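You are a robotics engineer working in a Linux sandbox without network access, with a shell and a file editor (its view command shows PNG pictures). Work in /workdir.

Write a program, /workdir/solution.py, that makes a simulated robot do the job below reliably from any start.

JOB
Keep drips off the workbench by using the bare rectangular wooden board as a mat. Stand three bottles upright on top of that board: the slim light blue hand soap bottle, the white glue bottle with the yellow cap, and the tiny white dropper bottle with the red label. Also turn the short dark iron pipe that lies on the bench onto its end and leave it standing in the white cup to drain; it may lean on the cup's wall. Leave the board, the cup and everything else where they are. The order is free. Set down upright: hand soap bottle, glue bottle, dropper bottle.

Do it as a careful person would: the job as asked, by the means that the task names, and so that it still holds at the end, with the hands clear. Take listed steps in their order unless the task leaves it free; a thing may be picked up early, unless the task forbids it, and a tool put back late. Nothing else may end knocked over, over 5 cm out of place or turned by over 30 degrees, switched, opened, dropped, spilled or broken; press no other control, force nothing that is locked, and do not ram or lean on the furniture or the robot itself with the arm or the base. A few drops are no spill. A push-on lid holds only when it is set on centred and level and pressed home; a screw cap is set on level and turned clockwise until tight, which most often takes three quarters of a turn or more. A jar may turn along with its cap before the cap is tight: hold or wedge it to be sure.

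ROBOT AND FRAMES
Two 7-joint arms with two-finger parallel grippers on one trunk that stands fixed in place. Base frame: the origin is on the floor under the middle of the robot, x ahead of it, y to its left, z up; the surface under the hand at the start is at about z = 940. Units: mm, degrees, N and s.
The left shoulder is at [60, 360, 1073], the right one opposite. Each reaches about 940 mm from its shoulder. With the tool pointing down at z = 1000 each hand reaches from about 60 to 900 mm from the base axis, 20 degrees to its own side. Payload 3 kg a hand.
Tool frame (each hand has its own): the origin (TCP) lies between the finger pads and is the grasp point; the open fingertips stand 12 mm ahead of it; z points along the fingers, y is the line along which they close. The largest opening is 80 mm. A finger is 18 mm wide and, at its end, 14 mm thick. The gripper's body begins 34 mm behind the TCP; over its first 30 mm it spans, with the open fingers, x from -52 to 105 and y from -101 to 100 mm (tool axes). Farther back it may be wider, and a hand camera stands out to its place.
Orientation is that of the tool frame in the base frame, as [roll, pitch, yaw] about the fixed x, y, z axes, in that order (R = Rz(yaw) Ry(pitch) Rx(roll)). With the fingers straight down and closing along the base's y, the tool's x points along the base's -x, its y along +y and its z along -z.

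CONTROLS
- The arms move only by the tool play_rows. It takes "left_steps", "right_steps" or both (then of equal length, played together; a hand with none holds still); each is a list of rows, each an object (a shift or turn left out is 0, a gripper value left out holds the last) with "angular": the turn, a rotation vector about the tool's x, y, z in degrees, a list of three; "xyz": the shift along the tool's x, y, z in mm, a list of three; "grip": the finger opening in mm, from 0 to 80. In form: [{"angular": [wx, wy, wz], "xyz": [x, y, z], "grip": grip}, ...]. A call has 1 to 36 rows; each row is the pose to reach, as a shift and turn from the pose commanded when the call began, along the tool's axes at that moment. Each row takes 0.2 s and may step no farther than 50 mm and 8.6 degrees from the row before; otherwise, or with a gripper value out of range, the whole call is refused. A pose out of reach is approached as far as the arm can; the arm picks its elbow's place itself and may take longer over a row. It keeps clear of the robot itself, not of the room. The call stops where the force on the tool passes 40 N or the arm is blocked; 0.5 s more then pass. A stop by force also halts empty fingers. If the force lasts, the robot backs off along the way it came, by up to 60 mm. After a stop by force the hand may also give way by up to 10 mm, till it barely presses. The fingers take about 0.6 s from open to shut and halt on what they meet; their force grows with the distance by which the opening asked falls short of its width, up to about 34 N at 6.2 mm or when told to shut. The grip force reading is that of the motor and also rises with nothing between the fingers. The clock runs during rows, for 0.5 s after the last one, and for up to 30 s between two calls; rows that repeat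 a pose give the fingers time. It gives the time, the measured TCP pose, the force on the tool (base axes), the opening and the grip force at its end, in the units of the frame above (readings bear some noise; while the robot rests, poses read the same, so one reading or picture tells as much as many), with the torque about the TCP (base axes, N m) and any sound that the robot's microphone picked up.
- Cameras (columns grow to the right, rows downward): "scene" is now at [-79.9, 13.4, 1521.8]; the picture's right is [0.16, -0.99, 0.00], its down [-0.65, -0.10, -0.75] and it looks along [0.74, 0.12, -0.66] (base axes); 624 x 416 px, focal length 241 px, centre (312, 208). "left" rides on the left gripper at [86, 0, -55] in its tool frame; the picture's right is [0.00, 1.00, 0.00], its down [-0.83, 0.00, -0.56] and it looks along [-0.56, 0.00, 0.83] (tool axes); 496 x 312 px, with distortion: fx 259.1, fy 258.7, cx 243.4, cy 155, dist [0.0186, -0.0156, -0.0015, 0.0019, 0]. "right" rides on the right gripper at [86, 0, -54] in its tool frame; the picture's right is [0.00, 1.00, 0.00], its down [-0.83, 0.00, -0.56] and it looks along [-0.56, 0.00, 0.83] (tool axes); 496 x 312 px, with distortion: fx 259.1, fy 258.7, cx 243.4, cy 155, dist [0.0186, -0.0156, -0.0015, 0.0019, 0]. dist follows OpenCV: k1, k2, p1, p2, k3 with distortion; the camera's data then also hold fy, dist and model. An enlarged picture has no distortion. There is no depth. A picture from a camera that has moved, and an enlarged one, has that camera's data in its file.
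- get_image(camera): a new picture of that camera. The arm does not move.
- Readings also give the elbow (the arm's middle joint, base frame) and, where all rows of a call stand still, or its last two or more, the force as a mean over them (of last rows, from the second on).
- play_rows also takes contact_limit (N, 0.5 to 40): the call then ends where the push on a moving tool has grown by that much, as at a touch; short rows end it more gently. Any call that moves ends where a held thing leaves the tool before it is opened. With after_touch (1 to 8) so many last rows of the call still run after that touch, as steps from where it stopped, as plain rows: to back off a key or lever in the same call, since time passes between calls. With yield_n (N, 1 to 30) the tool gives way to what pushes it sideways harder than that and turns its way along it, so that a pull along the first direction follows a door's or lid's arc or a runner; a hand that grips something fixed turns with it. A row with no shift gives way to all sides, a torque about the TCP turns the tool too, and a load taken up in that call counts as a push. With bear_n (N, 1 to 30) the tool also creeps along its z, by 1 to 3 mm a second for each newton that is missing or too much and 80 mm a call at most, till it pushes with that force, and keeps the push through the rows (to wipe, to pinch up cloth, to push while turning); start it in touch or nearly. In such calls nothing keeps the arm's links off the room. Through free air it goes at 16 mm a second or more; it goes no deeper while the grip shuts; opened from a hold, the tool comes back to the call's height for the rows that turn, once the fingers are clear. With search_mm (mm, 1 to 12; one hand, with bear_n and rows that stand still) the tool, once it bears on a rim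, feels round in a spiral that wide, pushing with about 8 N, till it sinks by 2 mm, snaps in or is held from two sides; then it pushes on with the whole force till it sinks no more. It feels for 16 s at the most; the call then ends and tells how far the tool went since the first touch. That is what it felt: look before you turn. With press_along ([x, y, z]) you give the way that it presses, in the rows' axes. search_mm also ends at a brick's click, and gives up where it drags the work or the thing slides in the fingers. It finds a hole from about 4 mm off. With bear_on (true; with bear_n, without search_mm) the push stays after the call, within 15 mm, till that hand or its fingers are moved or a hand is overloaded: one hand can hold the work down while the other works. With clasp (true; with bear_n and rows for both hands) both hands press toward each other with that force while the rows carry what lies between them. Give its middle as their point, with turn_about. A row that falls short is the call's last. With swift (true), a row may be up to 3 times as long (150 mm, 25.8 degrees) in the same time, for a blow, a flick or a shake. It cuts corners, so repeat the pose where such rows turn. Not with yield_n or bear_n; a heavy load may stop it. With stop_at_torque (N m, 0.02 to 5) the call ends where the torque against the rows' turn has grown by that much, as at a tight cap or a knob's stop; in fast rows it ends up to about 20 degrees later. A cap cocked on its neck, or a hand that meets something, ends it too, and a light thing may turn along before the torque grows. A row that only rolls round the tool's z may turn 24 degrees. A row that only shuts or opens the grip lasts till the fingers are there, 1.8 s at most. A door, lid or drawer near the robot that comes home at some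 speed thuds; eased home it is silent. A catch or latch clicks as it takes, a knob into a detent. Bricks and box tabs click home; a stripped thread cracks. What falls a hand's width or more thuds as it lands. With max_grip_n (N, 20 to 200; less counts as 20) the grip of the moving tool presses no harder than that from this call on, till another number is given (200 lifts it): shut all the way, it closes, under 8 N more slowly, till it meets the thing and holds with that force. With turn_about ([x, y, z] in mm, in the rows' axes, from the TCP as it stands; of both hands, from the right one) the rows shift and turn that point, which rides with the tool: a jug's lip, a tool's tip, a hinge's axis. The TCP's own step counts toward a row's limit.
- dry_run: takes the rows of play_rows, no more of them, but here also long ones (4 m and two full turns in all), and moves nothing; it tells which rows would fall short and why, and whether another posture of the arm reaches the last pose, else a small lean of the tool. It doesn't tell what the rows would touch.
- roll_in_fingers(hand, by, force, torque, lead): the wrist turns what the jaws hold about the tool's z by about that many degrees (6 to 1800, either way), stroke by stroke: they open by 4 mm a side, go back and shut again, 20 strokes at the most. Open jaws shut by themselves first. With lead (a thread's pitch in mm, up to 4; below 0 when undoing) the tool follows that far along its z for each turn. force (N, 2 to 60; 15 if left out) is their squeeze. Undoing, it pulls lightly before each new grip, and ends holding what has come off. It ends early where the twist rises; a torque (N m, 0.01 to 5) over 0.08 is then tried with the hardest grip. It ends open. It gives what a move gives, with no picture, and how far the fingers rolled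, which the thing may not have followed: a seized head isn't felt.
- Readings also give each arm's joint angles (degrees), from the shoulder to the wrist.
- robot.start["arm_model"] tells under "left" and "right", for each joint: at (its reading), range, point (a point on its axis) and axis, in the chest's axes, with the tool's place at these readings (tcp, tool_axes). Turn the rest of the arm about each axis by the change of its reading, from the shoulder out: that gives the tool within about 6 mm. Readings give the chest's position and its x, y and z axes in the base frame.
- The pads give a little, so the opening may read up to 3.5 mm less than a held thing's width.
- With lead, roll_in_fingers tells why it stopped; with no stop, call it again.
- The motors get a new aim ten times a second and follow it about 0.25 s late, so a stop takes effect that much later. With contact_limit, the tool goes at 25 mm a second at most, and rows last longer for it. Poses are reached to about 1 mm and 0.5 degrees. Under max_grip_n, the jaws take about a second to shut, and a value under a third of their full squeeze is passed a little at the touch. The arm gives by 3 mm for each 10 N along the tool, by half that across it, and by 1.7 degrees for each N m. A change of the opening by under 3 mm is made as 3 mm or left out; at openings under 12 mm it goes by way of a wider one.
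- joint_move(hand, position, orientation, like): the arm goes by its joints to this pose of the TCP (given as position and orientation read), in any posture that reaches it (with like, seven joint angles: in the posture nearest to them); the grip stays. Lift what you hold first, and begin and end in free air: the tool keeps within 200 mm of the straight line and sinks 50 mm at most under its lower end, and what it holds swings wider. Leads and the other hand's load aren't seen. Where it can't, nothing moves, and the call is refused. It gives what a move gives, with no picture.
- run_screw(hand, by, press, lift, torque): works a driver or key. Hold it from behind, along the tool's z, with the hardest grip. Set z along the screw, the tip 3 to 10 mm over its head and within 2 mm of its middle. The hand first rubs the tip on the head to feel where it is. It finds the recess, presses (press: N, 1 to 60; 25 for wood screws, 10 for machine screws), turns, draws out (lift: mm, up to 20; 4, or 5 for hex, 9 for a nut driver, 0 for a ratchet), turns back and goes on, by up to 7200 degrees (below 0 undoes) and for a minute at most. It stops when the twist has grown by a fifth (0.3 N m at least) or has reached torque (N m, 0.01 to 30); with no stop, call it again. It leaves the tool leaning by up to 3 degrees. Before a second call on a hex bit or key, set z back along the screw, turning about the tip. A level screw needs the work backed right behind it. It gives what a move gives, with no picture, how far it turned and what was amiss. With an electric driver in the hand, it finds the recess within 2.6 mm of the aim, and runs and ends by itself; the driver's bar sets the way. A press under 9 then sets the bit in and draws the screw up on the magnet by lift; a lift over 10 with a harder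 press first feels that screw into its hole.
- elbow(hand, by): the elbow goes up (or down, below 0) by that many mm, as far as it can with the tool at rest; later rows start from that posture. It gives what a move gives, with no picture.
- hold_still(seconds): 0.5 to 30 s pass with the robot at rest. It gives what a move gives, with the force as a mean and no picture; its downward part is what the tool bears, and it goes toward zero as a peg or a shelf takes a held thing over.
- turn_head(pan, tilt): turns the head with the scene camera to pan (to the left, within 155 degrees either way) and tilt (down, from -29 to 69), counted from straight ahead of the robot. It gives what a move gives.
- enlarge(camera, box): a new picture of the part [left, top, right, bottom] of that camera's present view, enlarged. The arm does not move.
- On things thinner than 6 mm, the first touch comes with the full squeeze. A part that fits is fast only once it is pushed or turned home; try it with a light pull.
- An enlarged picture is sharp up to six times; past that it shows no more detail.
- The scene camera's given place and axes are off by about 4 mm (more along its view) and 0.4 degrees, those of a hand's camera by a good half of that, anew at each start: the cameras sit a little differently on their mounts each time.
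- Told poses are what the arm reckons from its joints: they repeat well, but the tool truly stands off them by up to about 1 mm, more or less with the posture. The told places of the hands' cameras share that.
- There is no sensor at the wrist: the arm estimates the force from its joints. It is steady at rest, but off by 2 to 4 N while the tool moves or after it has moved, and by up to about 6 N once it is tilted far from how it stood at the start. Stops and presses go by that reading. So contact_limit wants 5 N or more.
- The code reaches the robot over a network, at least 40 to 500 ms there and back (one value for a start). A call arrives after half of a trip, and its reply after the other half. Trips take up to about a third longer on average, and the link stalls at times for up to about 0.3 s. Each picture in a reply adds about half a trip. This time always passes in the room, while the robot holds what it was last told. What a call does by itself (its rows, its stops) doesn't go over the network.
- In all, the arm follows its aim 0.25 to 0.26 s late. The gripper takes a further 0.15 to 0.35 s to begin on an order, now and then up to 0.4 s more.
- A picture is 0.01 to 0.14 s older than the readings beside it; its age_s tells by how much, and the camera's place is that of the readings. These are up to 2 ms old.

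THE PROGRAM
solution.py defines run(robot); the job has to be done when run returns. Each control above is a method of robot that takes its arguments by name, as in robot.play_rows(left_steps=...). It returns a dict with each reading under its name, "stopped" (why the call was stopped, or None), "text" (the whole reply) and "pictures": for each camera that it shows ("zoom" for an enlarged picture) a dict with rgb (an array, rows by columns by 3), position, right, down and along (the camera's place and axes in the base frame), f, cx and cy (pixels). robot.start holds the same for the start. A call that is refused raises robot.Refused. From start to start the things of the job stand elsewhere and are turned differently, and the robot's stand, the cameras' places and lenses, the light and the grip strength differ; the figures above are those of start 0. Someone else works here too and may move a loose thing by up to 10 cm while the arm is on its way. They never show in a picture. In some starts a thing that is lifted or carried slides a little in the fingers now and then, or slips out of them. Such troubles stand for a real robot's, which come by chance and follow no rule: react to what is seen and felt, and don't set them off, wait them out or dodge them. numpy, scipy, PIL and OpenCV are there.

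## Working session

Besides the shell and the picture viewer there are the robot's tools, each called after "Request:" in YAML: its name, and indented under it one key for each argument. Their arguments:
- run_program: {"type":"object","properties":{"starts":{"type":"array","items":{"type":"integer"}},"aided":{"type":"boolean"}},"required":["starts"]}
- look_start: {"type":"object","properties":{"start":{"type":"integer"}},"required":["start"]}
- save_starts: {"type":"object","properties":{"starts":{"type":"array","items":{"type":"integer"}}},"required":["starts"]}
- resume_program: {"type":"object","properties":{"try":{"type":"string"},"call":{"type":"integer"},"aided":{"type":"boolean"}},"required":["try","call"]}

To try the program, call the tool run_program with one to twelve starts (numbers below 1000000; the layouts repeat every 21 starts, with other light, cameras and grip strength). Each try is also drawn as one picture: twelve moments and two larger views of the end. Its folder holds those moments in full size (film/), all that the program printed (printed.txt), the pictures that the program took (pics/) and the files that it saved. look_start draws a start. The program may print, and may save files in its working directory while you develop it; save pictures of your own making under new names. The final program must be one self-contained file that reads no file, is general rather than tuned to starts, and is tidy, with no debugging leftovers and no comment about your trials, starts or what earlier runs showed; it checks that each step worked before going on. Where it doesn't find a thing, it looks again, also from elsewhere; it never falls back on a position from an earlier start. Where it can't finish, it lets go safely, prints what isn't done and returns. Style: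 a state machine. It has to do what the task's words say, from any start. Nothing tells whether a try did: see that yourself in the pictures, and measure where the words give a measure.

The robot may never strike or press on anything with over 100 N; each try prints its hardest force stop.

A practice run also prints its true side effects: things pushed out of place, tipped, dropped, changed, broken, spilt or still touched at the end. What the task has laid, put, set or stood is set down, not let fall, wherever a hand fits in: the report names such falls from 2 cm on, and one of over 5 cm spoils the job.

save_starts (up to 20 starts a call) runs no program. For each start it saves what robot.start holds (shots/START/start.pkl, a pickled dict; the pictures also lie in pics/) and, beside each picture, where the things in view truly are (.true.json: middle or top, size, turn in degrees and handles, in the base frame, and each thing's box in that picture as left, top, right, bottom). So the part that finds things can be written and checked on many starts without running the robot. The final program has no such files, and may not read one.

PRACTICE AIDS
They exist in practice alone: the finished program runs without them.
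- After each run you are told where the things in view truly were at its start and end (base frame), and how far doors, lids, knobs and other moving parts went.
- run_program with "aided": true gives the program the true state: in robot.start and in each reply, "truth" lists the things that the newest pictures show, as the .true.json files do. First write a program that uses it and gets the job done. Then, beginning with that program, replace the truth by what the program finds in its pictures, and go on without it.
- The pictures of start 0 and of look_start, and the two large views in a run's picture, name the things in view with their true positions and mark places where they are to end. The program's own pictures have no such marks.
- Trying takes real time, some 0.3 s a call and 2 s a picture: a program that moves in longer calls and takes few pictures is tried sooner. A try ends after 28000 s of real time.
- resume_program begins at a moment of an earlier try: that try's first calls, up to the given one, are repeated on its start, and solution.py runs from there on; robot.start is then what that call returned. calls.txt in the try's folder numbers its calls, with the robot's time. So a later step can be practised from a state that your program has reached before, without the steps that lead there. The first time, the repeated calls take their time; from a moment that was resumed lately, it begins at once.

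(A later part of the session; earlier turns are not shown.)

```bash
cd /workdir; cat src/d_plan.py
```

```text
# ------------------------------------------------------------------ planning

FAR = 100.0
MIN_CLEARANCE = 4.0
APPROACH = 70.0
TRAVEL_Z = 1310.0
SLIDE_ALLOWANCE = 24.0
DETOUR = {"end": 2.0, "open": 12.0}


class World:
    """What is known of the bench: the job's things, and all else as a height map."""

    def __init__(self, clutter, front, board, things):
        self.clutter, self.front, self.board, self.things = clutter, front, board, things
        self.tall = ndimage.binary_opening(clutter.heights > BENCH_Z + 200, np.ones((3, 3)))
        self.distances = self.distance_field(clutter.heights)

    def keeping(self, shapes):
        """The same world with only these of the job's things in it."""
        world = copy.copy(self)
        world.things = {shape: thing for shape, thing in self.things.items() if shape in shapes}
        return world

    def merged(self, without):
        """The same world with the job's things, but for these, raised into the height map: quicker to search."""
        xy, heights = self.clutter.places(), self.clutter.heights
        for thing in (thing for shape, thing in self.things.items() if shape not in without):
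            for height in np.linspace(0, thing.shape.length, 20):
                centre, radius = thing.at(height), thing.shape.radius_at(height)
                top = centre[2] + radius * np.hypot(*thing.axis[:2]) + 2
                heights = np.where(np.linalg.norm(xy - centre[:2], axis=-1) < radius + 2, np.maximum(heights, top), heights)
        world = self.keeping(())
        world.distances = self.distance_field(heights)
        return world

    def distance_field(self, heights):
        reach = int(FAR / CELL)
        squares = np.full((LEVELS + reach,) + heights.shape, FAR ** 2, np.float32)
        for level in range(LEVELS):
            empty = (heights < BENCH_Z + CELL * max(level, 3)).astype(np.uint8)
            flat = np.minimum(cv2.distanceTransform(empty, cv2.DIST_L2, 5), reach) * np.float32(CELL)
            rise = (CELL * np.arange(reach, dtype=np.float32))[:, None, None]
            np.minimum(squares[level:level + reach], flat ** 2 + rise ** 2, out=squares[level:level + reach])
        # The tops of the tallest things are out of sight: take them to go on upward, a little wider.
        flat = np.maximum(cv2.distanceTransform(np.uint8(~self.tall), cv2.DIST_L2, 5) * CELL - 15, 0)
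        below = np.maximum(250 - CELL * np.arange(len(squares), dtype=np.float32), 0)[:, None, None]
        return np.sqrt(np.minimum(squares, flat ** 2 + below ** 2))

    def clearance(self, points, without=()):
        """Distance from each point to the nearest thing that it must not touch."""
        level = np.clip(np.rint((points[..., 2] - BENCH_Z) / CELL).astype(int), 0, len(self.distances) - 1)
        gap = self.distances[(level,) + self.clutter.cells(points)]
        # High above the back of the bench nothing has been surveyed.
        gap = np.minimum(gap, np.maximum(self.front + 510 - points[..., 0], BENCH_Z + 230 - points[..., 2]))
        if "bench" not in without:
            gap = np.minimum(gap, 5 * (points[..., 2] - BENCH_Z))
        if "board" not in without:
            gap = np.minimum(gap, 2 * self.board.distance(points))
        for shape, thing in self.things.items():
            if shape not in without:
                gap = np.minimum(gap, thing.distance(points))
        return gap


def risk(clearance):
    """The cost of passing this close to something."""
    return np.where(clearance < MIN_CLEARANCE, np.inf, 20 * np.exp(-np.maximum(clearance, 0) / 9))


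@dataclass
class Grasp:
    hand: str
    pose: np.ndarray
    held: Thing
    opening: float
    cost: float

    @property
    def slant(self):
        """The tool's tilt at which the held thing stands upright."""
        return np.degrees(np.arctan2(-self.held.axis[0], -self.held.axis[2]))

    def poses_for(self, spots, yaws, lying=False):
        """Tool poses that stand the held thing on the spots, or lay it there as it lay."""
        poses = np.column_stack([spots, yaws, np.full(len(spots), self.pose[4] if lying else self.slant)])
        if lying:
            return shifted(poses, self.held.shape.radius * UP - tool_axes(poses) @ self.held.middle)
        return shifted(poses, -tool_axes(poses) @ self.held.foot)


@dataclass
class SetDown:
    pose: np.ndarray
    rise: float
    opening: float
    cost: float


@dataclass
class Move:
    """A grasp and a set-down: on the "board", in the "cup", on its "end" on the bench, or lying in the "open"."""
    grasp: Grasp
    goal: str
    down: SetDown
    cost: float


class Planner:
    """Chooses grasps, set-down poses and paths that keep clear of the world."""

    def __init__(self, world, arms, reserved=()):
        self.world, self.arms, self.reserved = world, arms, reserved
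        self.free_spots = functools.cache(self.free_spots)

    @staticmethod
    def yaws(hand, step=15.0):
        return SIDE[hand] * np.arange(-255.0, 106.0, step)

    def link_gap(self, hand, joints, without):
        centres, radii = self.arms[hand].links(joints)
        over_bench = np.where(centres[..., 0] > self.world.front - radii, centres[..., 2] - BENCH_Z, FAR)
        return (np.minimum(self.world.clearance(centres, without + ("bench", "board")), over_bench) - radii).min(1)

    def arm_cost(self, hand, poses, without):
        arm = self.arms[hand]
        cost = np.full(len(poses), np.inf)
        flange = poses[:, :3] - 207 * tool_axes(poses)[..., 2]
        near = np.linalg.norm(flange - arm.shoulder, axis=1) < 810
        if near.any():
            joints, miss = arm.solve(poses[near])
            cost[near] = arm.strain(joints, miss) + risk(self.link_gap(hand, joints, without))
        return cost

    def visit_cost(self, hand, poses, opening, rise, without):
        """The cost of coming to each pose along the fingers, and of rising from it."""
        points = hand_points(opening)
        stations = [poses, shifted(poses, rise * UP), backed(poses, APPROACH),
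                    shifted(poses, rise / 2 * UP), backed(poses, APPROACH / 2)]
        arm, gap = self.arm_cost(hand, poses, without), np.full(len(poses), FAR)
        for station in stations:
            alive = np.isfinite(arm) & (gap >= MIN_CLEARANCE)
            gap[alive] = np.minimum(gap[alive], self.world.clearance(to_base(station[alive], points), without).min(1))
        for station in stations[1:3]:
            alive = np.isfinite(arm) & (gap >= MIN_CLEARANCE)
            arm[alive] = np.maximum(arm[alive], self.arm_cost(hand, station[alive], without))
        return arm + risk(gap) + np.abs(poses[:, 3]) / 250

    def upright_grasps(self, hand, thing, fine):
        """Poses that take an upright thing near its top, and how poor a hold each is."""
        if thing.shape is PIPE:
            depths, tilts = (19,), np.arange(-20, 21, 10)
        else:
            depths, tilts = ((25, 18, 11), np.arange(-80, 81, 5)) if fine else ((25,), np.arange(-60, 61, 10))
        depth, short, yaw, tilt = grid(depths, (0, 3.5, 7) if fine else (0,), self.yaws(hand, 7.5 if fine else 15), tilts).T
        poses = np.column_stack([thing.at(thing.shape.length - depth), yaw, tilt])
        poses = shifted(poses, -(short * np.sign(tilt))[:, None] * heading(yaw))
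        return poses, (tilt / 35) ** 2 + (max(depths) - depth) / 5 + short

    def lying_grasps(self, hand, thing, keep_lying):
        """Poses that take a lying thing across, and how poor a hold each is."""
        shape = thing.shape
        if keep_lying:
            heights = shape.length * np.array([0.3, 0.5, 0.7])
        else:
            heights = (70, 85) if shape is PIPE else shape.heights[1] - np.array([12, 24])
        turns = azimuth(thing.axis) + 180.0 * np.arange(-2, 3)
        height, yaw, tilt = grid(heights, turns[np.abs(SIDE[hand] * turns + 75) <= 195], np.arange(-45, 46, 5)).T
        poses = np.column_stack([thing.at(height), yaw, tilt])
        fingertip = 12 * np.cos(np.radians(tilt)) + 9 * np.abs(np.sin(np.radians(tilt)))
        poses[:, 2] += np.maximum(1, fingertip + 2.5 - shape.radius)
        cost = np.abs(height - shape.length / 2) / 40
        if keep_lying:
            return poses, cost + (tilt / 45) ** 2
        slant = np.abs(tilt + np.where(heading(yaw) @ thing.axis > 0, 90, -90))
        cost += (slant / 50) ** 4 / (1 if shape is PIPE else 4)
        return poses[slant < 91], cost[slant < 91]

    def grasps(self, hand, thing, fine, keep_lying):
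        """All clear grasps of the thing, the best first."""
        shape, found = thing.shape, []
        if thing.upright:
            variants = [(thing, 0)]
        elif keep_lying:
            variants = [(thing.turned(skew), abs(skew)) for skew in ((-24, -12, 0, 12, 24) if fine else (0,))]
        else:
            variants = [(thing, 0)] + [(thing.reversed(), 0)] * (shape is PIPE)
        for variant, skew in variants:
            poses, cost = self.upright_grasps(hand, thing, fine) if thing.upright else self.lying_grasps(hand, variant, keep_lying)
            width = 2 * (min(shape.radius, 12.6) if thing.upright else shape.radius)
            opening = width + (13 if fine else 24) + skew / 2
            cost = cost + skew / 6 + self.visit_cost(hand, poses, opening, 90, (shape,))
            poses, cost = poses[np.isfinite(cost)], cost[np.isfinite(cost)]
            cost += risk(1.5 * variant.distance(to_base(poses, HAND_POINTS)).min(1)) / 4
            found += [Grasp(hand, pose, variant.in_tool(pose), opening, c) for pose, c in zip(poses, cost) if np.isfinite(c)]
        return sorted(found, key=lambda grasp: grasp.cost)

    def rated(self, grasp, spots, cost, rise, lying=False, opening=None):
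        """The clear ways to set the held thing down at the spots, the best first."""
        shape, yaws = grasp.held.shape, self.yaws(grasp.hand)
        opening = opening or grasp.opening
        poses = grasp.poses_for(np.repeat(spots, len(yaws), 0), np.tile(yaws, len(spots)), lying)
        cost = np.repeat(cost, len(yaws)) + self.visit_cost(grasp.hand, poses, opening, rise, (shape,))
        cost += risk(self.world.clearance(to_base(poses, grasp.held.points()), (shape, "bench", "board")).min(1))
        cost += np.abs(poses[:, 3] - grasp.pose[3]) / 200
        return [SetDown(poses[i], rise, opening, cost[i]) for i in np.argsort(cost) if np.isfinite(cost[i])]

    def on_board(self, grasp):
        shape = grasp.held.shape
        spots = self.world.board.on_top(grid((-60, 0, 60), (-31, 31)))
        # Corners leave the most room, and a short bottle is easier to reach in front of tall ones.
        cost = np.array([0, 0, 1, 1, 0, 0]) + (1 if shape is DROPPER else -1) * (spots[:, 0] - spots[:, 0].mean()) / 80
        cost += 1 - SIDE[grasp.hand] * (spots[:, 1] - spots[:, 1].mean()) / 100
        for thing in self.world.things.values():
            if thing.shape is not shape:
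                cost += risk(thing.distance(spots + 10 * UP) - 20)
        for centres, radii in self.reserved:
            gap = np.array([(Thing(shape, spot).distance(centres) - radii).min() for spot in spots])
            cost += risk(np.maximum(gap, MIN_CLEARANCE))
        return self.rated(grasp, spots, cost, 40)

    def in_cup(self, grasp):
        floor = self.world.things[CUP].at(CUP_FLOOR)
        return self.rated(grasp, floor[None], np.zeros(1), CUP.length + 35, opening=2 * PIPE.radius + 7)

    def free_spots(self, taker, shape):
        """Open places on the bench, and the cost for the taker of reaching down to each."""
        xy = grid(self.world.front + np.arange(70, 330, 40), np.arange(-480, 481, 40))
        spots = np.column_stack([xy, np.full(len(xy), BENCH_Z)])
        room = np.minimum(self.world.clearance(spots + 10 * UP, (shape, "bench", "board")), -self.world.board.inset(spots))
        spots, room = spots[room > 45], room[room > 45]
        options = grid(np.arange(len(spots)), SIDE[taker] * np.array([30, -15, -60]), (0, 10))
        poses = np.column_stack([spots[options[:, 0].astype(int)] + 81 * UP, options[:, 1:]])
        cost = self.visit_cost(taker, poses, 50, 90, (shape,)) + poses[:, 4] / 10
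        return spots, cost.reshape(len(spots), 6).min(1) + risk(room / 3)

    def on_bench(self, grasp, taker, lying):
        """Set-downs at an open place where the taker can get the thing."""
        spots, cost = self.free_spots(taker, grasp.held.shape)
        cost = cost + np.linalg.norm(spots - grasp.pose[:3], axis=1) / 200
        if lying:
            cost += risk(self.world.clearance(spots + 50 * UP, (grasp.held.shape, "bench", "board")) / 6)
        best = [i for i in np.argsort(cost)[:14] if np.isfinite(cost[i])]
        return self.rated(grasp, spots[best], cost[best], 40, lying) if best else []

    def set_downs(self, grasp, goal):
        if goal == "board":
            return self.on_board(grasp)
        if goal == "cup":
            return self.in_cup(grasp)
        if goal == "open":
            return self.on_bench(grasp, grasp.hand, True)
        return self.on_bench(grasp, self.hands_for(self.world.things[CUP])[0], False)

    @staticmethod
    def hands_for(thing):
        return sorted(HANDS, key=lambda hand: -SIDE[hand] * thing.middle[1])

    def moves_to(self, hand, thing, goal):
        found = []
        for fine in (False, True):
            downs = {}
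            for grasp in self.grasps(hand, thing, fine, goal == "open"):
                kind = (round(grasp.slant), round(float(grasp.held.foot @ grasp.held.axis) / 10))
                if kind not in downs and len(downs) < 16 and all(grasp.cost < move.cost + 2 for move in found):
                    downs[kind] = self.set_downs(grasp, goal)[:1]
                found += [Move(grasp, goal, down, grasp.cost + down.cost + DETOUR.get(goal, 0)) for down in downs.get(kind, [])]
            if any(move.grasp.cost < 10 for move in found):
                break
        return found

    def moves(self, shape):
        """The ways to bring the thing a step nearer to where it belongs, the best first."""
        thing, found = self.world.things[shape], []
        hands = self.hands_for(thing)
        if shape is not PIPE:
            options = [(hand, "board") for hand in hands] + [(hand, "open") for hand in hands if not thing.upright]
        elif thing.upright:
            options = [(hand, goal) for goal in ("cup", "end") for hand in self.hands_for(self.world.things[CUP])]
        else:
            options = [(hand, goal) for hand in hands for goal in ("end", "open")]
        for hand, goal in options:
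            found += self.moves_to(hand, thing, goal)
            if any(move.cost < 18 for move in found):
                break
        return sorted(found, key=lambda move: move.cost)

    def room_taken(self, grasp):
        """Balls (centres, radii) that the arm and hand fill at the grasp."""
        arm = self.arms[grasp.hand]
        centres, radii = arm.links(arm.solve(grasp.pose[None])[0])
        hand = to_base(np.array([grasp.pose, backed(grasp.pose, APPROACH)]), HAND_POINTS).reshape(-1, 3)
        return np.concatenate([centres[0], hand]), np.r_[radii, np.zeros(len(hand))]

    def passing_cost(self, hand, poses, opening, load, ends):
        """The cost of passing through each pose; where a path ends, it may be tight.

        A load is kept low and over the bench, in case it slips; an empty hand is kept above the loose things.
        """
        points, without = hand_points(opening)[::2], ()
        cost = np.maximum(BENCH_Z + 250 - poses[:, 2], 0) / 100
        if load is not None:
            points, without = np.concatenate([points, load.points(SLIDE_ALLOWANCE)]), (load.shape,)
            middles = to_base(poses, load.middle[None])[:, 0]
            cost = (middles[:, 2] - BENCH_Z) / 30 + np.maximum(self.world.front + 70 - middles[:, 0], 0) / 20
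        world = self.world.merged(without)
        gap = np.concatenate([world.clearance(to_base(part, points)).min(1) for part in np.array_split(poses, 20)])
        cost += risk(np.where(ends, np.maximum(gap, MIN_CLEARANCE), gap))
        clear = np.isfinite(cost)
        cost[clear] += self.arm_cost(hand, poses[clear], without) / 2
        return cost

    def route(self, hand, start, goal, opening, load=None):
        """The poses from above start to above goal on the cheapest way through a lattice of detours, or None."""
        line = sampled([start, (start + goal) / 2, goal], 20, 8)
        aside = heading(azimuth(goal - start) + 90)
        sideways, levels = np.arange(-200, 201, 20.0), np.arange(min(start[2], goal[2]), TRAVEL_Z + 30, 20)
        middle = len(sideways) // 2
        station, offset, level = grid(np.arange(len(line)), sideways, levels).T
        poses = shifted(line[station.astype(int)], offset[:, None] * aside)
        poses[:, 2] = level
        steps_to_end = np.minimum(station, len(line) - 1 - station)
        for end, pose in ((0, start), (len(line) - 1, goal)):
            poses[station == end, 2] = np.maximum(level[station == end], pose[2])
        usable = np.abs(offset) <= 20 * steps_to_end
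        costs = np.full(len(poses), np.inf)
        costs[usable] = self.passing_cost(hand, poses[usable], opening, load, steps_to_end[usable] == 0)
        costs, poses = costs.reshape(len(line), len(sideways), -1), poses.reshape(len(line), len(sideways), -1, 5)
        for end, pose in ((0, start), (-1, goal)):
            costs[end, middle] += np.where(levels > pose[2] - 20, np.abs(levels - pose[2]) / 100, np.inf)
        steps = grid((-1, 0, 1), (-1, 0, 1)).astype(int)
        total, choices = costs[0], []
        for cost in costs[1:]:
            padded = np.pad(total, 1, constant_values=np.inf)
            options = np.array([np.roll(padded, -step, (0, 1))[1:-1, 1:-1] + 0.5 * np.linalg.norm(step) for step in steps])
            total = options.min(0) + cost
            choices.append(options.argmin(0))
        if np.isinf(total[middle]).all():
            return None
        nodes = [np.array([middle, total[middle].argmin()])]
        for choice in choices[::-1]:
            nodes.insert(0, nodes[0] + steps[choice[tuple(nodes[0])]])
        return [layer[tuple(node)] for layer, node in zip(poses, nodes)]


def next_moves(world, arms, shapes):
    """The moves of all the shapes, led by those of the one that the others hinder least."""
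    ideal = {shape: Planner(world.keeping((shape, CUP)), arms).moves(shape)[:1] for shape in shapes}
    rooms = {shape: Planner(world, arms).room_taken(best[0].grasp) for shape, best in ideal.items() if best}
    ranked = []
    for shape in rooms:
        moves = Planner(world, arms, [room for other, room in rooms.items() if other is not shape]).moves(shape)
        if moves:
            hindrance = moves[0].cost - ideal[shape][0].cost
            if hindrance < 4:
                yield moves
            else:
                ranked.append((hindrance, moves))
    yield from (moves for _, moves in sorted(ranked, key=lambda entry: entry[0]))
```

```bash
cd /workdir; cat src/e_rig.py src/f_job.py
```

```text
# -------------------------------------------------------------------- the rig

class Setback(Exception):
    """A step did not work."""


class Rig:
    """The robot's arms and cameras, in terms of poses and views."""

    def __init__(self, robot):
        self.robot = robot
        self.arms = {hand: ArmModel(hand, robot.start) for hand in HANDS}
        self.poses = {hand: np.zeros(5) for hand in HANDS}
        self.mounts = {hand: np.zeros(6) for hand in HANDS}
        self.note(robot.start)

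    def note(self, reading):
        self.reading = reading
        for hand in HANDS:
            position, axes = self.frame(hand)
            before = self.poses[hand][3]
            yaw = before + (azimuth(axes[:, 1]) - 90 - before + 180) % 360 - 180
            self.poses[hand] = np.r_[position, yaw, np.degrees(np.arctan2(-axes[2, 0], -axes[2, 2]))]

    def frame(self, hand):
        turn = Rotation.from_euler("xyz", self.reading[f"{hand}_orientation"], degrees=True)
        return np.array(self.reading[f"{hand}_position"], float), turn.as_matrix()

    def width(self, hand):
        return self.reading[f"{hand}_grip_width"]

    def rows(self, hand, poses):
        position, axes = self.frame(hand)
        turns = Rotation.from_matrix(axes.T @ tool_axes(poses)).as_rotvec(degrees=True)
        return [{"xyz": shift.tolist(), "angular": turn.tolist()}
                for shift, turn in zip((poses[:, :3] - position) @ axes, turns)]

    def reaches(self, hand, path):
        """Whether the arm can go through these poses from where it is."""
        return "fall short" not in self.robot.dry_run(**{f"{hand}_steps": self.rows(hand, np.array(path))})["text"]

    def play(self, lines, **options):
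        """Plays the poses of each hand, one a row; gives the reason if that is stopped."""
        count = len(next(iter(lines.values())))
        turned = np.cumsum(np.max([np.linalg.norm(np.diff(line[:, 3:], axis=0, prepend=line[:1, 3:]), axis=1)
                                   for line in lines.values()], 0))
        call = np.floor(np.arange(count) / 35 + turned / 120)
        for number in np.unique(call):
            part = np.flatnonzero(call == number)
            part = np.append(part, part[-1])
            self.note(self.robot.play_rows(**{f"{hand}_steps": self.rows(hand, line[part]) for hand, line in lines.items()}, **options))
            if self.reading["stopped"]:
                return self.reading["stopped"]
            for hand, line in lines.items():
                miss = self.poses[hand] - line[part[-1]]
                if np.linalg.norm(miss[:3]) > 5 or np.linalg.norm(miss[3:]) > 2:
                    raise Setback(f"the {hand} hand fell short")
        return None

    def follow(self, hand, path, step=40.0, **options):
        stopped = self.play({hand: sampled([self.poses[hand]] + list(path), step, 6)[1:]}, **options)
        if stopped:
            raise Setback(stopped)

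    def move_both(self, goals):
        count = max(len(sampled([self.poses[hand], goals[hand]], 40, 6)) for hand in HANDS)
        stopped = self.play({hand: np.linspace(self.poses[hand], goals[hand], count)[1:] for hand in HANDS})
        if stopped:
            raise Setback(stopped)

    def touch(self, hand, goal):
        """Creeps toward the goal; tells whether something was met before it."""
        return bool(self.play({hand: sampled([self.poses[hand], goal], 2.5, 1)[1:]}, contact_limit=5))

    def grip(self, hand, opening):
        self.note(self.robot.play_rows(**{f"{hand}_steps": [{"grip": float(min(opening, 80))}, {}]}))

    def look(self, camera):
        """A new view, with the robot's own body masked."""
        view = View(camera, self.robot.get_image(camera=camera)["pictures"][camera])
        view.mount(self.mounts[camera])
        for hand in HANDS:
            for side in (1, -1):
                points = to_base(self.poses[hand], finger_points(self.width(hand), side))
                view.hide(points[:18])
                view.hide(points[12:])
            if hand != camera:
                view.hide(to_base(self.poses[hand], HAND_POINTS))
        return view


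# ---------------------------------------------------------- the state machine

WORK = (PIPE,) + BOTTLES
MAX_SURVEYS = 24
MAX_FRUITLESS = 4
LIFT = 34.0


def is_placed(world, shape):
    thing, cup = world.things.get(shape), world.things.get(CUP)
    if thing is None or not thing.axis[2] > 0.7:
        return False
    if shape is PIPE:
        return cup is not None and np.linalg.norm(thing.foot - cup.foot) < CUP.radii[0]
    return thing.foot[2] > Board.TOP - 10 and world.board.inset(thing.foot) > shape.radius


class Job:
    """Each state is a method that does one step, checks it and returns the next state."""

    def __init__(self, robot):
        self.rig = Rig(robot)
        self.near = rough_front(View("scene", robot.start["pictures"]["scene"]))
        self.casts = {}
        self.world = None
        self.surveys = self.fruitless = 0
        self.failed_grasps = []
        self.grasp = self.down = self.goal = self.way_in = self.way_over = self.way_out = None
        self.holding = False

    def run(self):
        state = self.calibrate
        while state is not None:
            try:
                state = state()
            except (Setback, self.rig.robot.Refused) as setback:
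                print(f"{state.__name__}: {setback}")
                state = self.finish if state == self.withdraw else self.recover

    @property
    def hand(self):
        return self.grasp.hand

    @property
    def shape(self):
        return self.grasp.held.shape

    def rest_pose(self, hand):
        return np.array([max(self.near + 60, 350), SIDE[hand] * 430, TRAVEL_Z, 0, 5.0])

    def scan(self, stations):
        """Views from both hands at each station: x, a shift in y, yaw and tilt."""
        views = {hand: [] for hand in HANDS}
        for x, shift, yaw, tilt in stations:
            self.rig.move_both({hand: np.array([x, SIDE[hand] * 255 - 10 + shift, TRAVEL_Z, yaw, tilt]) for hand in HANDS})
            for hand in HANDS:
                views[hand].append(self.rig.look(hand))
        return views

    def travel(self, way, goal, step):
        for leg in (way[:1], way[1:], [goal]):
            self.rig.follow(self.hand, leg, step)

    def check_hold(self):
        if not 8 < self.rig.width(self.hand) < 2 * self.shape.radius + 6:
            raise Setback(f"the {self.shape.name} is not in the fingers")

    def calibrate(self):
        x = min(self.near + 180, 590)
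        views = self.scan([(x - 60, -60, 0, 5), (x - 60, 60, -50, 0), (x + 40, 60, 0, 20), (x - 40, 0, 0, -15),
                           (x, -60, 50, 0), (x + 40, -60, 0, 5)])
        for hand in HANDS:
            self.rig.mounts[hand] = mounting_error(views[hand], self.near + 70)
        return self.survey

    def survey(self):
        """Maps the bench and finds the things; this also checks what has been set down."""
        self.surveys += 1
        self.fruitless += 1
        self.grasp = None
        aside = (0, 35, -45, 15)[(self.fruitless - 1) % 4]
        rows = np.linspace(self.near + 60, min(self.near + 300, 660), 4)
        views = self.scan([(x, aside + shift * (-1) ** row, 0, 5) for row, x in enumerate(rows) for shift in (-110, 0, 110)])
        self.rig.move_both({hand: self.rest_pose(hand) for hand in HANDS})
        for hand in HANDS:
            measure_surfaces(views[hand])
            self.casts[hand] = colour_cast(views[hand])
            for view in views[hand]:
                sort_colours(view, self.casts[hand])
        self.world = read_bench(views["left"] + views["right"], self.near, self.world.things if self.world else {})
        return self.choose

    def choose(self):
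        if self.world is not None:
            left = [shape for shape in WORK if not is_placed(self.world, shape)]
            if not left or self.surveys >= MAX_SURVEYS:
                return self.finish
            found = [shape for shape in left if shape in self.world.things and (shape is not PIPE or CUP in self.world.things)]
            if found == left or self.fruitless > 1:
                for moves in next_moves(self.world, self.rig.arms, found):
                    if self.adopt(moves):
                        self.fruitless = 0
                        return self.approach
        return self.survey if self.fruitless < MAX_FRUITLESS else self.finish

    def adopt(self, moves):
        """Takes up the best of the moves for which there is a clear way that the arm can follow."""
        planner, shunned = Planner(self.world, self.rig.arms), list(self.failed_grasps)
        for _ in range(5):
            move = min(moves, key=lambda m: m.cost + sum(6 for pose in shunned if np.abs(pose - m.grasp.pose).max() < 16))
            grasp, down = move.grasp, move.down
            shunned.append(grasp.pose)
            ready, lifted, above = backed(grasp.pose, APPROACH), shifted(grasp.pose, LIFT * UP), shifted(down.pose, down.rise * UP)
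            way_in = planner.route(grasp.hand, self.rig.poses[grasp.hand], ready, grasp.opening)
            way_over = way_in and planner.route(grasp.hand, lifted, above, 2 * grasp.held.shape.radius, grasp.held)
            if way_over and self.rig.reaches(grasp.hand, thinned(way_in) + [ready, grasp.pose] + thinned(way_over)
                                             + [down.pose, backed(down.pose, APPROACH)]):
                self.grasp, self.down, self.goal, self.way_in, self.way_over = grasp, down, move.goal, way_in, way_over
                return True
        return False

    def approach(self):
        self.way_out = []
        self.rig.grip(self.hand, self.grasp.opening)
        self.travel(self.way_in, backed(self.grasp.pose, APPROACH), 40)
        return self.align

    def align(self):
        """Makes sure that the thing is still there, and aims at it."""
        self.failed_grasps.append(self.grasp.pose)
        expected = self.world.things[self.shape]
        seen = self.look_for(expected)
        self.grasp.pose[:3] += seen.middle - expected.middle
        self.rig.follow(self.hand, [backed(self.grasp.pose, APPROACH)], 20)
        return self.take

    def close_view(self):
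        view = self.rig.look(self.hand)
        sort_colours(view, self.casts[self.hand])
        return view

    def look_for(self, expected):
        view = self.close_view()
        if self.holding:
            view.hide(self.grasp.held.in_base(self.rig.poses[self.hand]).points())
        seen = seen_close(expected, view, tool_axes(self.rig.poses[self.hand])[:, 1])
        if seen is None:
            raise Setback(f"the {expected.shape.name} is not where it was")
        return seen

    def take(self):
        self.way_out = [self.rig.poses[self.hand]]
        self.rig.follow(self.hand, [self.grasp.pose], 5, contact_limit=9)
        self.holding = True
        self.rig.grip(self.hand, 0)
        self.check_hold()
        self.failed_grasps.pop()
        return self.carry

    def carry(self):
        self.way_out = []
        self.rig.follow(self.hand, [shifted(self.rig.poses[self.hand], LIFT * UP)], 10)
        self.check_hold()
        self.travel(self.way_over, shifted(self.down.pose, self.down.rise * UP), 25)
        self.check_hold()
        return self.inspect

    def inspect(self):
        self.close_view()
        return self.lower

    def lower(self):
        """Lowers the thing until it rests: two touches at one height tell that it does."""
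        height = np.inf
        for _ in range(6):
            if not self.rig.touch(self.hand, shifted(self.down.pose, -8 * UP)):
                raise Setback(f"nothing bears the {self.shape.name}")
            self.check_hold()
            height, before = self.rig.poses[self.hand][2], height
            if abs(height - before) < 2:
                break
        if height > self.down.pose[2] + 35:
            raise Setback(f"something is in the way of the {self.shape.name}")
        return self.release

    def release(self):
        self.way_out = [backed(self.rig.poses[self.hand], APPROACH)]
        self.world.things[self.shape] = self.grasp.held.in_base(self.down.pose)
        self.rig.grip(self.hand, self.down.opening)
        self.holding = False
        if self.rig.width(self.hand) < self.down.opening - 5:
            raise Setback("the fingers did not open")
        return self.withdraw

    def withdraw(self):
        if self.way_out:
            self.rig.follow(self.hand, self.way_out, 15)
        rest = self.rest_pose(self.hand)
        pose = self.rig.poses[self.hand]
        way = Planner(self.world, self.rig.arms).route(self.hand, pose, rest, self.rig.width(self.hand))
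        self.travel(way or [shifted(pose, 60 * UP), rest], rest, 40)
        self.rig.grip(self.hand, 80)
        return self.survey

    def recover(self):
        """Puts back what the hand still holds, then makes way for a new survey."""
        if self.grasp is None:
            return self.survey if self.fruitless < MAX_FRUITLESS else self.finish
        if not self.holding or self.rig.width(self.hand) < 8:
            self.holding = False
            if self.way_out:
                self.rig.grip(self.hand, self.grasp.opening)
            return self.withdraw
        if self.goal == "back":
            self.rig.touch(self.hand, shifted(self.rig.poses[self.hand], -300 * UP))
            return self.release
        self.goal, self.down = "back", SetDown(self.grasp.pose, 40, self.grasp.opening, 0)
        lifted, above = shifted(self.rig.poses[self.hand], LIFT * UP), shifted(self.down.pose, self.down.rise * UP)
        self.way_over = Planner(self.world, self.rig.arms).route(self.hand, lifted, above, 2 * self.shape.radius, self.grasp.held)
        return self.carry if self.way_over else self.recover

    def finish(self):
        left = [shape.name for shape in WORK if self.world is None or not is_placed(self.world, shape)]
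        print("Not done: " + ", ".join(left) + "." if left else "Done.")
        return None


def thinned(way):
    return way[:-1:len(way) // 12 + 1] + way[-1:]


def run(robot):
    Job(robot).run()
```

```bash
cd /workdir; for f in build.sh spy.py brief.py data.py par.sh findtest.py looktest.py plantest.py maps.py crops.py; do echo "=== $f"; cat dev/$f; done
```

```text
=== build.sh
#!/bin/bash
# usage: build.sh [spy WATCH]
cd /workdir; cat src/[a-z]_*.py > solution.py
if [ "$1" = spy ]; then printf '\nWATCH=%s\n' $2 >> solution.py; cat dev/spy.py >> solution.py; fi
python3 -c "import ast;ast.parse(open('solution.py').read())"; wc -l solution.py
=== spy.py


# ======================= DEV ONLY
import pickle, time, traceback
_NAMES={'hand cleaner bottle':SOAP,'wood glue bottle':GLUE,'water test dropper bottle':DROPPER,'iron pipe nipple':PIPE,'mixing cup':CUP}
_T={}; _LOG=open('log.txt','w'); _REC=[]; _J=[None]; _STATE=['']
np.set_printoptions(precision=1,suppress=True,linewidth=220)
def _log(*a): print(*a,file=_LOG,flush=True)
def _see(r):
    for t in r.get('truth') or []:
        if t['name']=='fire starter block': continue
        o=_T.get(t['name']); _T[t['name']]=t
        if o and 'centre' in t and np.linalg.norm(np.subtract(o['centre'],t['centre']))>3:
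            j=_J[0]; held=j and j.grasp and _NAMES.get(t['name']) is j.shape and _STATE[0] not in ('approach','align')
            if not held: _log('   MOVED',t['name'],o['centre'],'->',t['centre'],'yaw',o.get('yaw'),t.get('yaw'),'tilt',t.get('tilt'),'in',_STATE[0])
class _Spy:
    def __init__(s,robot): s.r=robot; s.start=robot.start; s.Refused=robot.Refused; s.n=0; _see(robot.start)
    def __getattr__(s,k):
        def call(**kw):
            r=getattr(s.r,k)(**kw); s.n+=1; _see(r); j=_J[0]
            if k=='dry_run' and 'fall short' in r['text']: _log('   dry',r['text'][:300])
            if k=='play_rows':
                extra=[l for l in r['text'].split('\n') if not l.startswith(('left_','right_','chest','head','t:','truth'))]
                if j.grasp:
                    h=j.hand; q=np.array(r[h+'_joint angles']); j.rig.note(r); p=j.rig.poses[h]
                    _log(' ',s.n,r['t'],h[0],len(kw.get(h+'_steps',[])),p,'w',r[h+'_grip_width'],'F',r[h+'_force'],'gap',Planner(j.world,j.rig.arms).link_gap(h,q[None],tuple(WORK)).round(),(r['stopped'] or '')[:70],[e[:150] for e in extra if 'sound' in e.lower() or 'heard' in e.lower()] or '')
                    if WATCH and (_STATE[0] in ('carry','release','lift') or _STATE[0]=='approach' and len(kw.get(h+'_steps',[]))>2):
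                        r2=s.r.get_image(camera=h); s.n+=1; _see(r2)
                        _REC.append((_STATE[0]+'*',h,r2['pictures'][h],dict(r,truth=None),dict(_T),j.shape.name))
                        if j.holding:
                            t=[t for t in _T.values() if _NAMES.get(t['name']) is j.shape][0]
                            _log('     in hand: off',(np.array(t['centre'])-j.grasp.held.in_base(p).middle)@tool_axes(p),'tilt',t['tilt'],'' if any(x['name']==t['name'] for x in r2['truth']) else 'stale')
            if k=='get_image': _REC.append((_STATE[0],kw['camera'],r['pictures'][kw['camera']],dict(j.rig.reading,truth=None,pictures=None),dict(_T),j.surveys,j.grasp and (j.shape.name,j.goal,j.grasp.held.foot.copy(),j.grasp.held.axis.copy())))
            return r
        return call
def _wrap(name):
    f=getattr(Job,name)
    def g(self):
        _STATE[0]=name; t=time.time(); _log(name,self.rig.robot.n)
        try: out=f(self)
        except Setback as e: _log('   SETBACK',name,str(e)[:90]); raise
        if name=='survey' and self.world:
            W=self.world; b=_T.get('sample board'); o=f'   SEEN front {W.front:.0f} board e{np.linalg.norm(W.board.centre-b["centre"][:2]) if b else -1:.0f}'
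            for n,sh in _NAMES.items():
                t0=_T.get(n); th=W.things.get(sh)
                o+=f' {sh.name[:4]} '+('MISS' if th is None else f'e{np.linalg.norm(th.middle-t0["centre"]):.0f}' if t0 else f'{th.middle}')+('L' if th is not None and not th.upright else '')
            _log(o)
        if name=='choose' and self.grasp: _log('   PLAN',self.shape.name[:4],self.goal,self.hand[0],self.grasp.pose.round(),round(self.grasp.cost),'->',self.down.pose.round(),round(self.down.cost),f'{time.time()-t:.0f}s')
        return out
    g.__name__=name; setattr(Job,name,g)
for _n in 'calibrate survey choose approach align take lift carry inspect lower release withdraw recover finish'.split():
    if hasattr(Job,_n): _wrap(_n)
def run(robot):
    j=Job(_Spy(robot)); _J[0]=j
    try: j.run()
    except Exception: traceback.print_exc(); _log(traceback.format_exc())
    pickle.dump(dict(rec=_REC,start=robot.start,near=j.near,mounts=j.rig.mounts,casts=j.casts),open('rec.pkl','wb'))
=== brief.py
import sys,re,glob
for d in sys.argv[1:]:
  for f in sorted(glob.glob(f'runs/{d}*/log.txt')):
    print('==',f.split('/')[1]); last=None; st=''; w=None
    for l in open(f):
        t=l.split()
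        if not l.startswith(' '):
            st=t[0] if t else ''
            if st not in 'calibrate survey choose approach align take lift carry inspect lower release withdraw recover finish'.split(): print(l.rstrip()[:200])
            if st=='take': last=None; w=None
        elif t[0] in('MOVED','SETBACK','PLAN','dry','File'): print(re.sub(r'\.0?(?=[ ,\]])','',re.sub(' +',' ',l.rstrip()))[:170])
        elif t[0]=='SEEN':
            if 'MISS' in l or max(map(int,re.findall(r' e(\d+)',l)),default=0)>6: print(l.rstrip()[2:])
        elif t[0]=='in':
            v=[float(x) for x in re.findall(r'-?\d+\.?\d*',l.split('[')[1].split(']')[0])]
            if last is None and max(map(abs,v))>5 or last is not None and max(abs(a-b) for a,b in zip(v,last))>3.5: print('    ',st,'off',[round(x) for x in v],l.split(']')[1].strip(),'w',w0,'>',w)
            last=v
        elif t[0].isdigit():
            w0=w; w=float(re.search(r' w (\S+)',l)[1])
            if 'sound' in l.lower() or 'heard' in l.lower(): print('    ',st,l[l.rindex("['"):].rstrip()[:100])
=== data.py
import sys; sys.path.insert(0,'dev')
from sv import *
import functools
NM={'hand cleaner bottle':'SOAP','wood glue bottle':'GLUE','water test dropper bottle':'DROPPER','iron pipe nipple':'PIPE','mixing cup':'CUP'}
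def thing(S,t):
    sh=getattr(S,NM[t['name']]); c=np.array(t['centre'],float); lo,hi=t['foot_top_z']
    if hi-lo<2*sh.radius+16 and sh is not S.CUP:
        a=S.heading(np.float64(t['yaw'])); return S.Thing(sh,np.r_[c[:2],(978 if c[2]>975 else 940)+sh.radius]-a*sh.length/2,a)
    return S.Thing(sh,np.r_[c[:2],c[2]-sh.length/2])
@functools.lru_cache(2)
def rec(run): return pickle.load(open(f'runs/{run}/rec.pkl','rb'))
def view(S,R,e):
    f=Fake(R['start']); rig=S.Rig(f); rig.mounts=R['mounts']; rig.note(e[3]); f.pic=e[2]; return rig.look(e[1]),rig
def keys(run): return [f'{run}:{n}' for n in sorted({e[5] for e in rec(run)['rec'] if e[0]=='survey'})]
def load_key(S,key):
    if key[0]=='s':
        o,V,rig=survey(S,int(key[1:])); T=o['truth']; near=o['xe']
    else:
        run,n=key.split(':'); R=rec(run); E=[e for e in R['rec'] if e[0]=='survey' and e[5]==int(n)]
        V=[view(S,R,e)[0] for e in E]; T=E[-1][4]; near=R['near']; c=f'cache/z{run}_{n}.pkl'
        if os.path.exists(c):
            for v,z in zip(V,pickle.load(open(c,'rb'))): v.surface=z.astype('f4')/32
        else:
            for h in S.HANDS: S.measure_surfaces([v for v in V if v.camera==h])
            pickle.dump(np.array([np.rint(v.surface*32) for v in V]).astype('u2'),open(c,'wb'))
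    casts={}
    for h in S.HANDS:
        vs=[v for v in V if v.camera==h]; casts[h]=S.colour_cast(vs)
        for v in vs: S.sort_colours(v,casts[h])
    V=sorted(V,key=lambda v:v.camera)
    b=T['sample board']
    return V,T,near,S.Board(np.array(b['centre'][:2],float),b['yaw']),{getattr(S,NM[n]):thing(S,t) for n,t in T.items() if n in NM},casts
if __name__=='__main__':
    S=loadS()
    for run in sys.argv[1:]:
        for k in keys(run): load_key(S,k); print(k,flush=True)
=== par.sh
#!/bin/bash
# par.sh script args...: splits args over two processes
export OMP_NUM_THREADS=1 OPENBLAS_NUM_THREADS=1; cd /workdir; s=$1; shift; n=$(( ($#+1)/2 ))
python3 $s ${@:1:$n} > /tmp/p1.txt 2>&1 & python3 $s ${@:$((n+1))} > /tmp/p2.txt 2>&1; wait; cat /tmp/p1.txt /tmp/p2.txt
=== findtest.py
import sys; sys.path.insert(0,'dev')
from data import *
S=loadS(); np.set_printoptions(precision=1,suppress=True)
for s in sys.argv[1:]:
    V,T,near,b,th,casts=load_key(S,s); ax,ay=T["drain auger box"]["centre"][:2]
    M=S.HeightMap(np.array([near,-700.]),np.zeros((170,350),'f4')); M.fuse(V); fr=M.front_edge(V)
    out=f'{s[-9:]:4s}'; t=time.time()
    for sh in (S.SOAP,S.GLUE,S.DROPPER,S.PIPE,S.CUP):
        tr=th[sh]
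        F=sorted([f for ly in ((False,True) if sh is not S.CUP else (False,)) for f in S.sightings(sh,ly,V,M,fr,b)],key=lambda f:-f[0])
        good=[f for f in F if np.linalg.norm(f[1].middle-tr.middle)<12]; bad=[f for f in F if np.linalg.norm(f[1].middle-tr.middle)>=12 and (sh is S.CUP or np.linalg.norm((f[1].middle-th[S.CUP].middle)[:2])>50)]
        e=good[0][1].middle-tr.middle if good else [0,0]
        out+=f' |{sh.name[:1]} '+(f'{100*good[0][0]:.0f} e{np.hypot(*e[:2]):.0f}' if good else f'MISS{100*S.refined(tr,V,6)[0]:.0f}')
        if good and not tr.upright: out+=f' a{(S.azimuth(good[0][1].axis)-S.azimuth(tr.axis)+90)%180-90:.0f}'
        if bad: out+=f' ({100*bad[0][0]:.0f}'+(f'{"U" if bad[0][1].upright else "L"} {bad[0][1].middle[0]-ax+801:.0f},{bad[0][1].middle[1]-ay-36:.0f}' if bad[0][0]>0.24 else '')+')'
    sc,p=S.pipe_in(th[S.CUP],V)
    print(out,f'| in {100*sc:.0f} z{p.axis[2]:.2f}',f'{time.time()-t:.0f}s',flush=True)
=== looktest.py
import sys; sys.path.insert(0,'dev')
from data import *
from crops import crops
S=loadS(); np.set_printoptions(precision=1,suppress=True); ims=[]
rng=np.random.default_rng(0)
for run in sys.argv[1:]:
    R=rec(run); E=R['rec']
    for i,e in enumerate(E):
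        if e[0]!='align': continue
        v,rig=view(S,R,e); S.sort_colours(v,R['casts'][e[1]])
        th=[thing(S,t) for n,t in e[4].items() if n in NM and n!='mixing cup']
        ahead=S.backed(rig.poses[e[1]],-70)[:3]; tr=min(th,key=lambda t:t.distance(ahead))
        ac=S.tool_axes(rig.poses[e[1]])[:,1]; f=lambda d: S.seen_close(S.Thing(tr.shape,tr.foot+d,tr.axis),v,ac)
        sc,fine,t=f(0); sc2,fine2,_=f(4*ac+4*np.cross(ac,S.UP))
        bad=[f(d*S.heading(a+S.azimuth(ac))) for d in (25,50,90) for a in np.arange(0,360,45.)]
        bad=[b[0] for b in bad if np.hypot(*b[1][:2])<13]
        print(run,tr.shape.name[:4],f'tilt {rig.poses[e[1]][4]:.0f} score {sc:.2f}',fine,f'{sc2:.2f}',fine2+[4,4,0],'bad',np.round(np.array(bad)*100))
        im=v.rgb[...,::-1].copy()
        for q in v.project(t.points())[0]: cv2.circle(im,tuple(np.rint(q).astype(int)),1,(0,255,0),-1)
        ims.append(im)
mont(ims[:16],4,'dev/m1.png',0.75)
=== plantest.py
import sys; sys.path.insert(0,'dev')
from sv import *
S=loadS()
def world(s):
    o=pickle.load(open(path(s)+'/survey.pkl','rb')); org,H,fr=pickle.load(open(f'cache/c{s}.pkl','rb'))
    b,th=things_of(S,o['truth'])
    return S.World(S.HeightMap(org,H),fr,b,th),{h:S.ArmModel(h,o['start']) for h in S.HANDS},o['xe']
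if __name__=='__main__':
  for s in map(int,sys.argv[1:]):
    W,arms,xe=world(s)
    t=time.time(); out=f'{s}:'
    todo=[S.PIPE,S.DROPPER,S.GLUE,S.SOAP]; n=0
    while todo and n<8:
        n+=1
        M=next(S.next_moves(W,arms,todo),None)
        if M is None: out+=' STUCK '+str([x.name for x in todo]); break
        m=M[0]; g,d=m.grasp,m.down; sh=g.held.shape
        out+=f' {sh.name[:4]}>{m.goal} {g.hand[0]} {g.cost:.0f}+{d.cost:.0f} y{g.pose[3]:.0f} t{g.pose[4]:.0f}>{d.pose[4]:.0f}'
        P=S.Planner(W,arms); park=np.array([max(xe+60,350),430*S.SIDE[g.hand],1310,0,5.])
        r1=P.route(g.hand,park,S.backed(g.pose,70),g.opening); r2=P.route(g.hand,S.shifted(g.pose,[0,0,S.LIFT]),S.shifted(d.pose,[0,0,d.rise]),25,g.held)
        W.things[sh]=g.held.in_base(d.pose)
        r3=P.route(g.hand,S.backed(d.pose,70),park,d.opening)
        if not(r1 and r2 and r3): out+=f' NOROUTE{bool(r1),bool(r2),bool(r3)}'
        else: out+=f' h{max(g.held.in_base(p).points()[:,2].min() for p in r2)-940:.0f}'
        out+='|'
        if m.goal in('board','cup'): todo.remove(sh)
    print(out,f'{time.time()-t:.0f}s',flush=True)
=== maps.py
import sys; sys.path.insert(0,'dev')
from sv import *
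S=loadS(); ims=[]
OFF={0:(0,0),4:(50,0),5:(100,0),6:(50,0),9:(100,-100),11:(100,0),12:(-300,0),16:(50,0),17:(100,-100),19:(-100,0),20:(100,-100)}
for s in map(int,sys.argv[1:]):
    o,V,rig=survey(S,s); b,th=things_of(S,o['truth'])
    M=S.HeightMap(np.array([o['xe'],-700.]),np.zeros((170,340),'f4')); M.fuse(V); fr=M.front_edge(V); t=time.time()
    B=S.find_board(M); C=S.clutter_map(M,V,fr,B,list(th.values()))
    print(s,'front err',fr-508-OFF.get(s,(50,0))[0],'board',(B.centre-b.centre),(B.yaw-b.yaw+90)%180-90,round(time.time()-t,1))
    pickle.dump((C.origin,C.heights,fr),open(f'cache/c{s}.pkl','wb'))
    ims.append(show(C,o['truth']))
mont(ims[:6],2,'dev/m1.png',1.1,labels=sys.argv[1:])
=== crops.py
import sys; sys.path.insert(0,'dev')
from data import *
def crops(S,V,th,n=10,px=120):
    out=[]
    for v in V:
        p,d=v.project(th.middle[None]); p=p[0]
        if d[0]<50 or not(5<p[0]<490 and 5<p[1]<307) or not v.open[int(p[1]),int(p[0])]: continue
        half=max(th.shape.length*0.75,55)*259/d[0]; k=px/2/half
        A=np.array([[k,0,px/2-k*p[0]],[0,k,px/2-k*p[1]]])
        im=cv2.warpAffine(v.rgb[...,::-1].copy(),A,(px,px),flags=cv2.INTER_CUBIC)
        for q in v.project(th.at(np.array([0,th.shape.length])))[0]: cv2.circle(im,tuple(np.rint(A@np.r_[q,1]).astype(int)),1,(0,255,0),-1)
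        out.append(im)
    idx=np.unique(np.linspace(0,len(out)-1,n).round().astype(int)); out=[out[i] for i in idx]
    return np.hstack(out+[np.zeros((px,px,3),'u1')]*(n-len(out)))
if __name__=='__main__':
    S=loadS(); rows=[]
    for a in sys.argv[1:]:
        s,name,which=a.split(',')
        V,T,near,b,th,casts=load_key(S,s); sh=getattr(S,name); tr=th[sh]
        if which=='f':
            M=S.HeightMap(np.array([near,-700.]),np.zeros((170,350),'f4')); M.fuse(V)
            F=sorted([f for ly in ((False,True) if sh is not S.CUP else (False,)) for f in S.sightings(sh,ly,V,M,b)],key=lambda f:-f[0])
            tr=[f for f in F if np.linalg.norm(f[1].middle-tr.middle)>=12][0][1]
        r=crops(S,V,tr,12); cv2.putText(r,a,(2,12),0,0.45,(0,255,255),1); rows.append(r)
    cv2.imwrite('dev/m1.png',np.vstack(rows))
```

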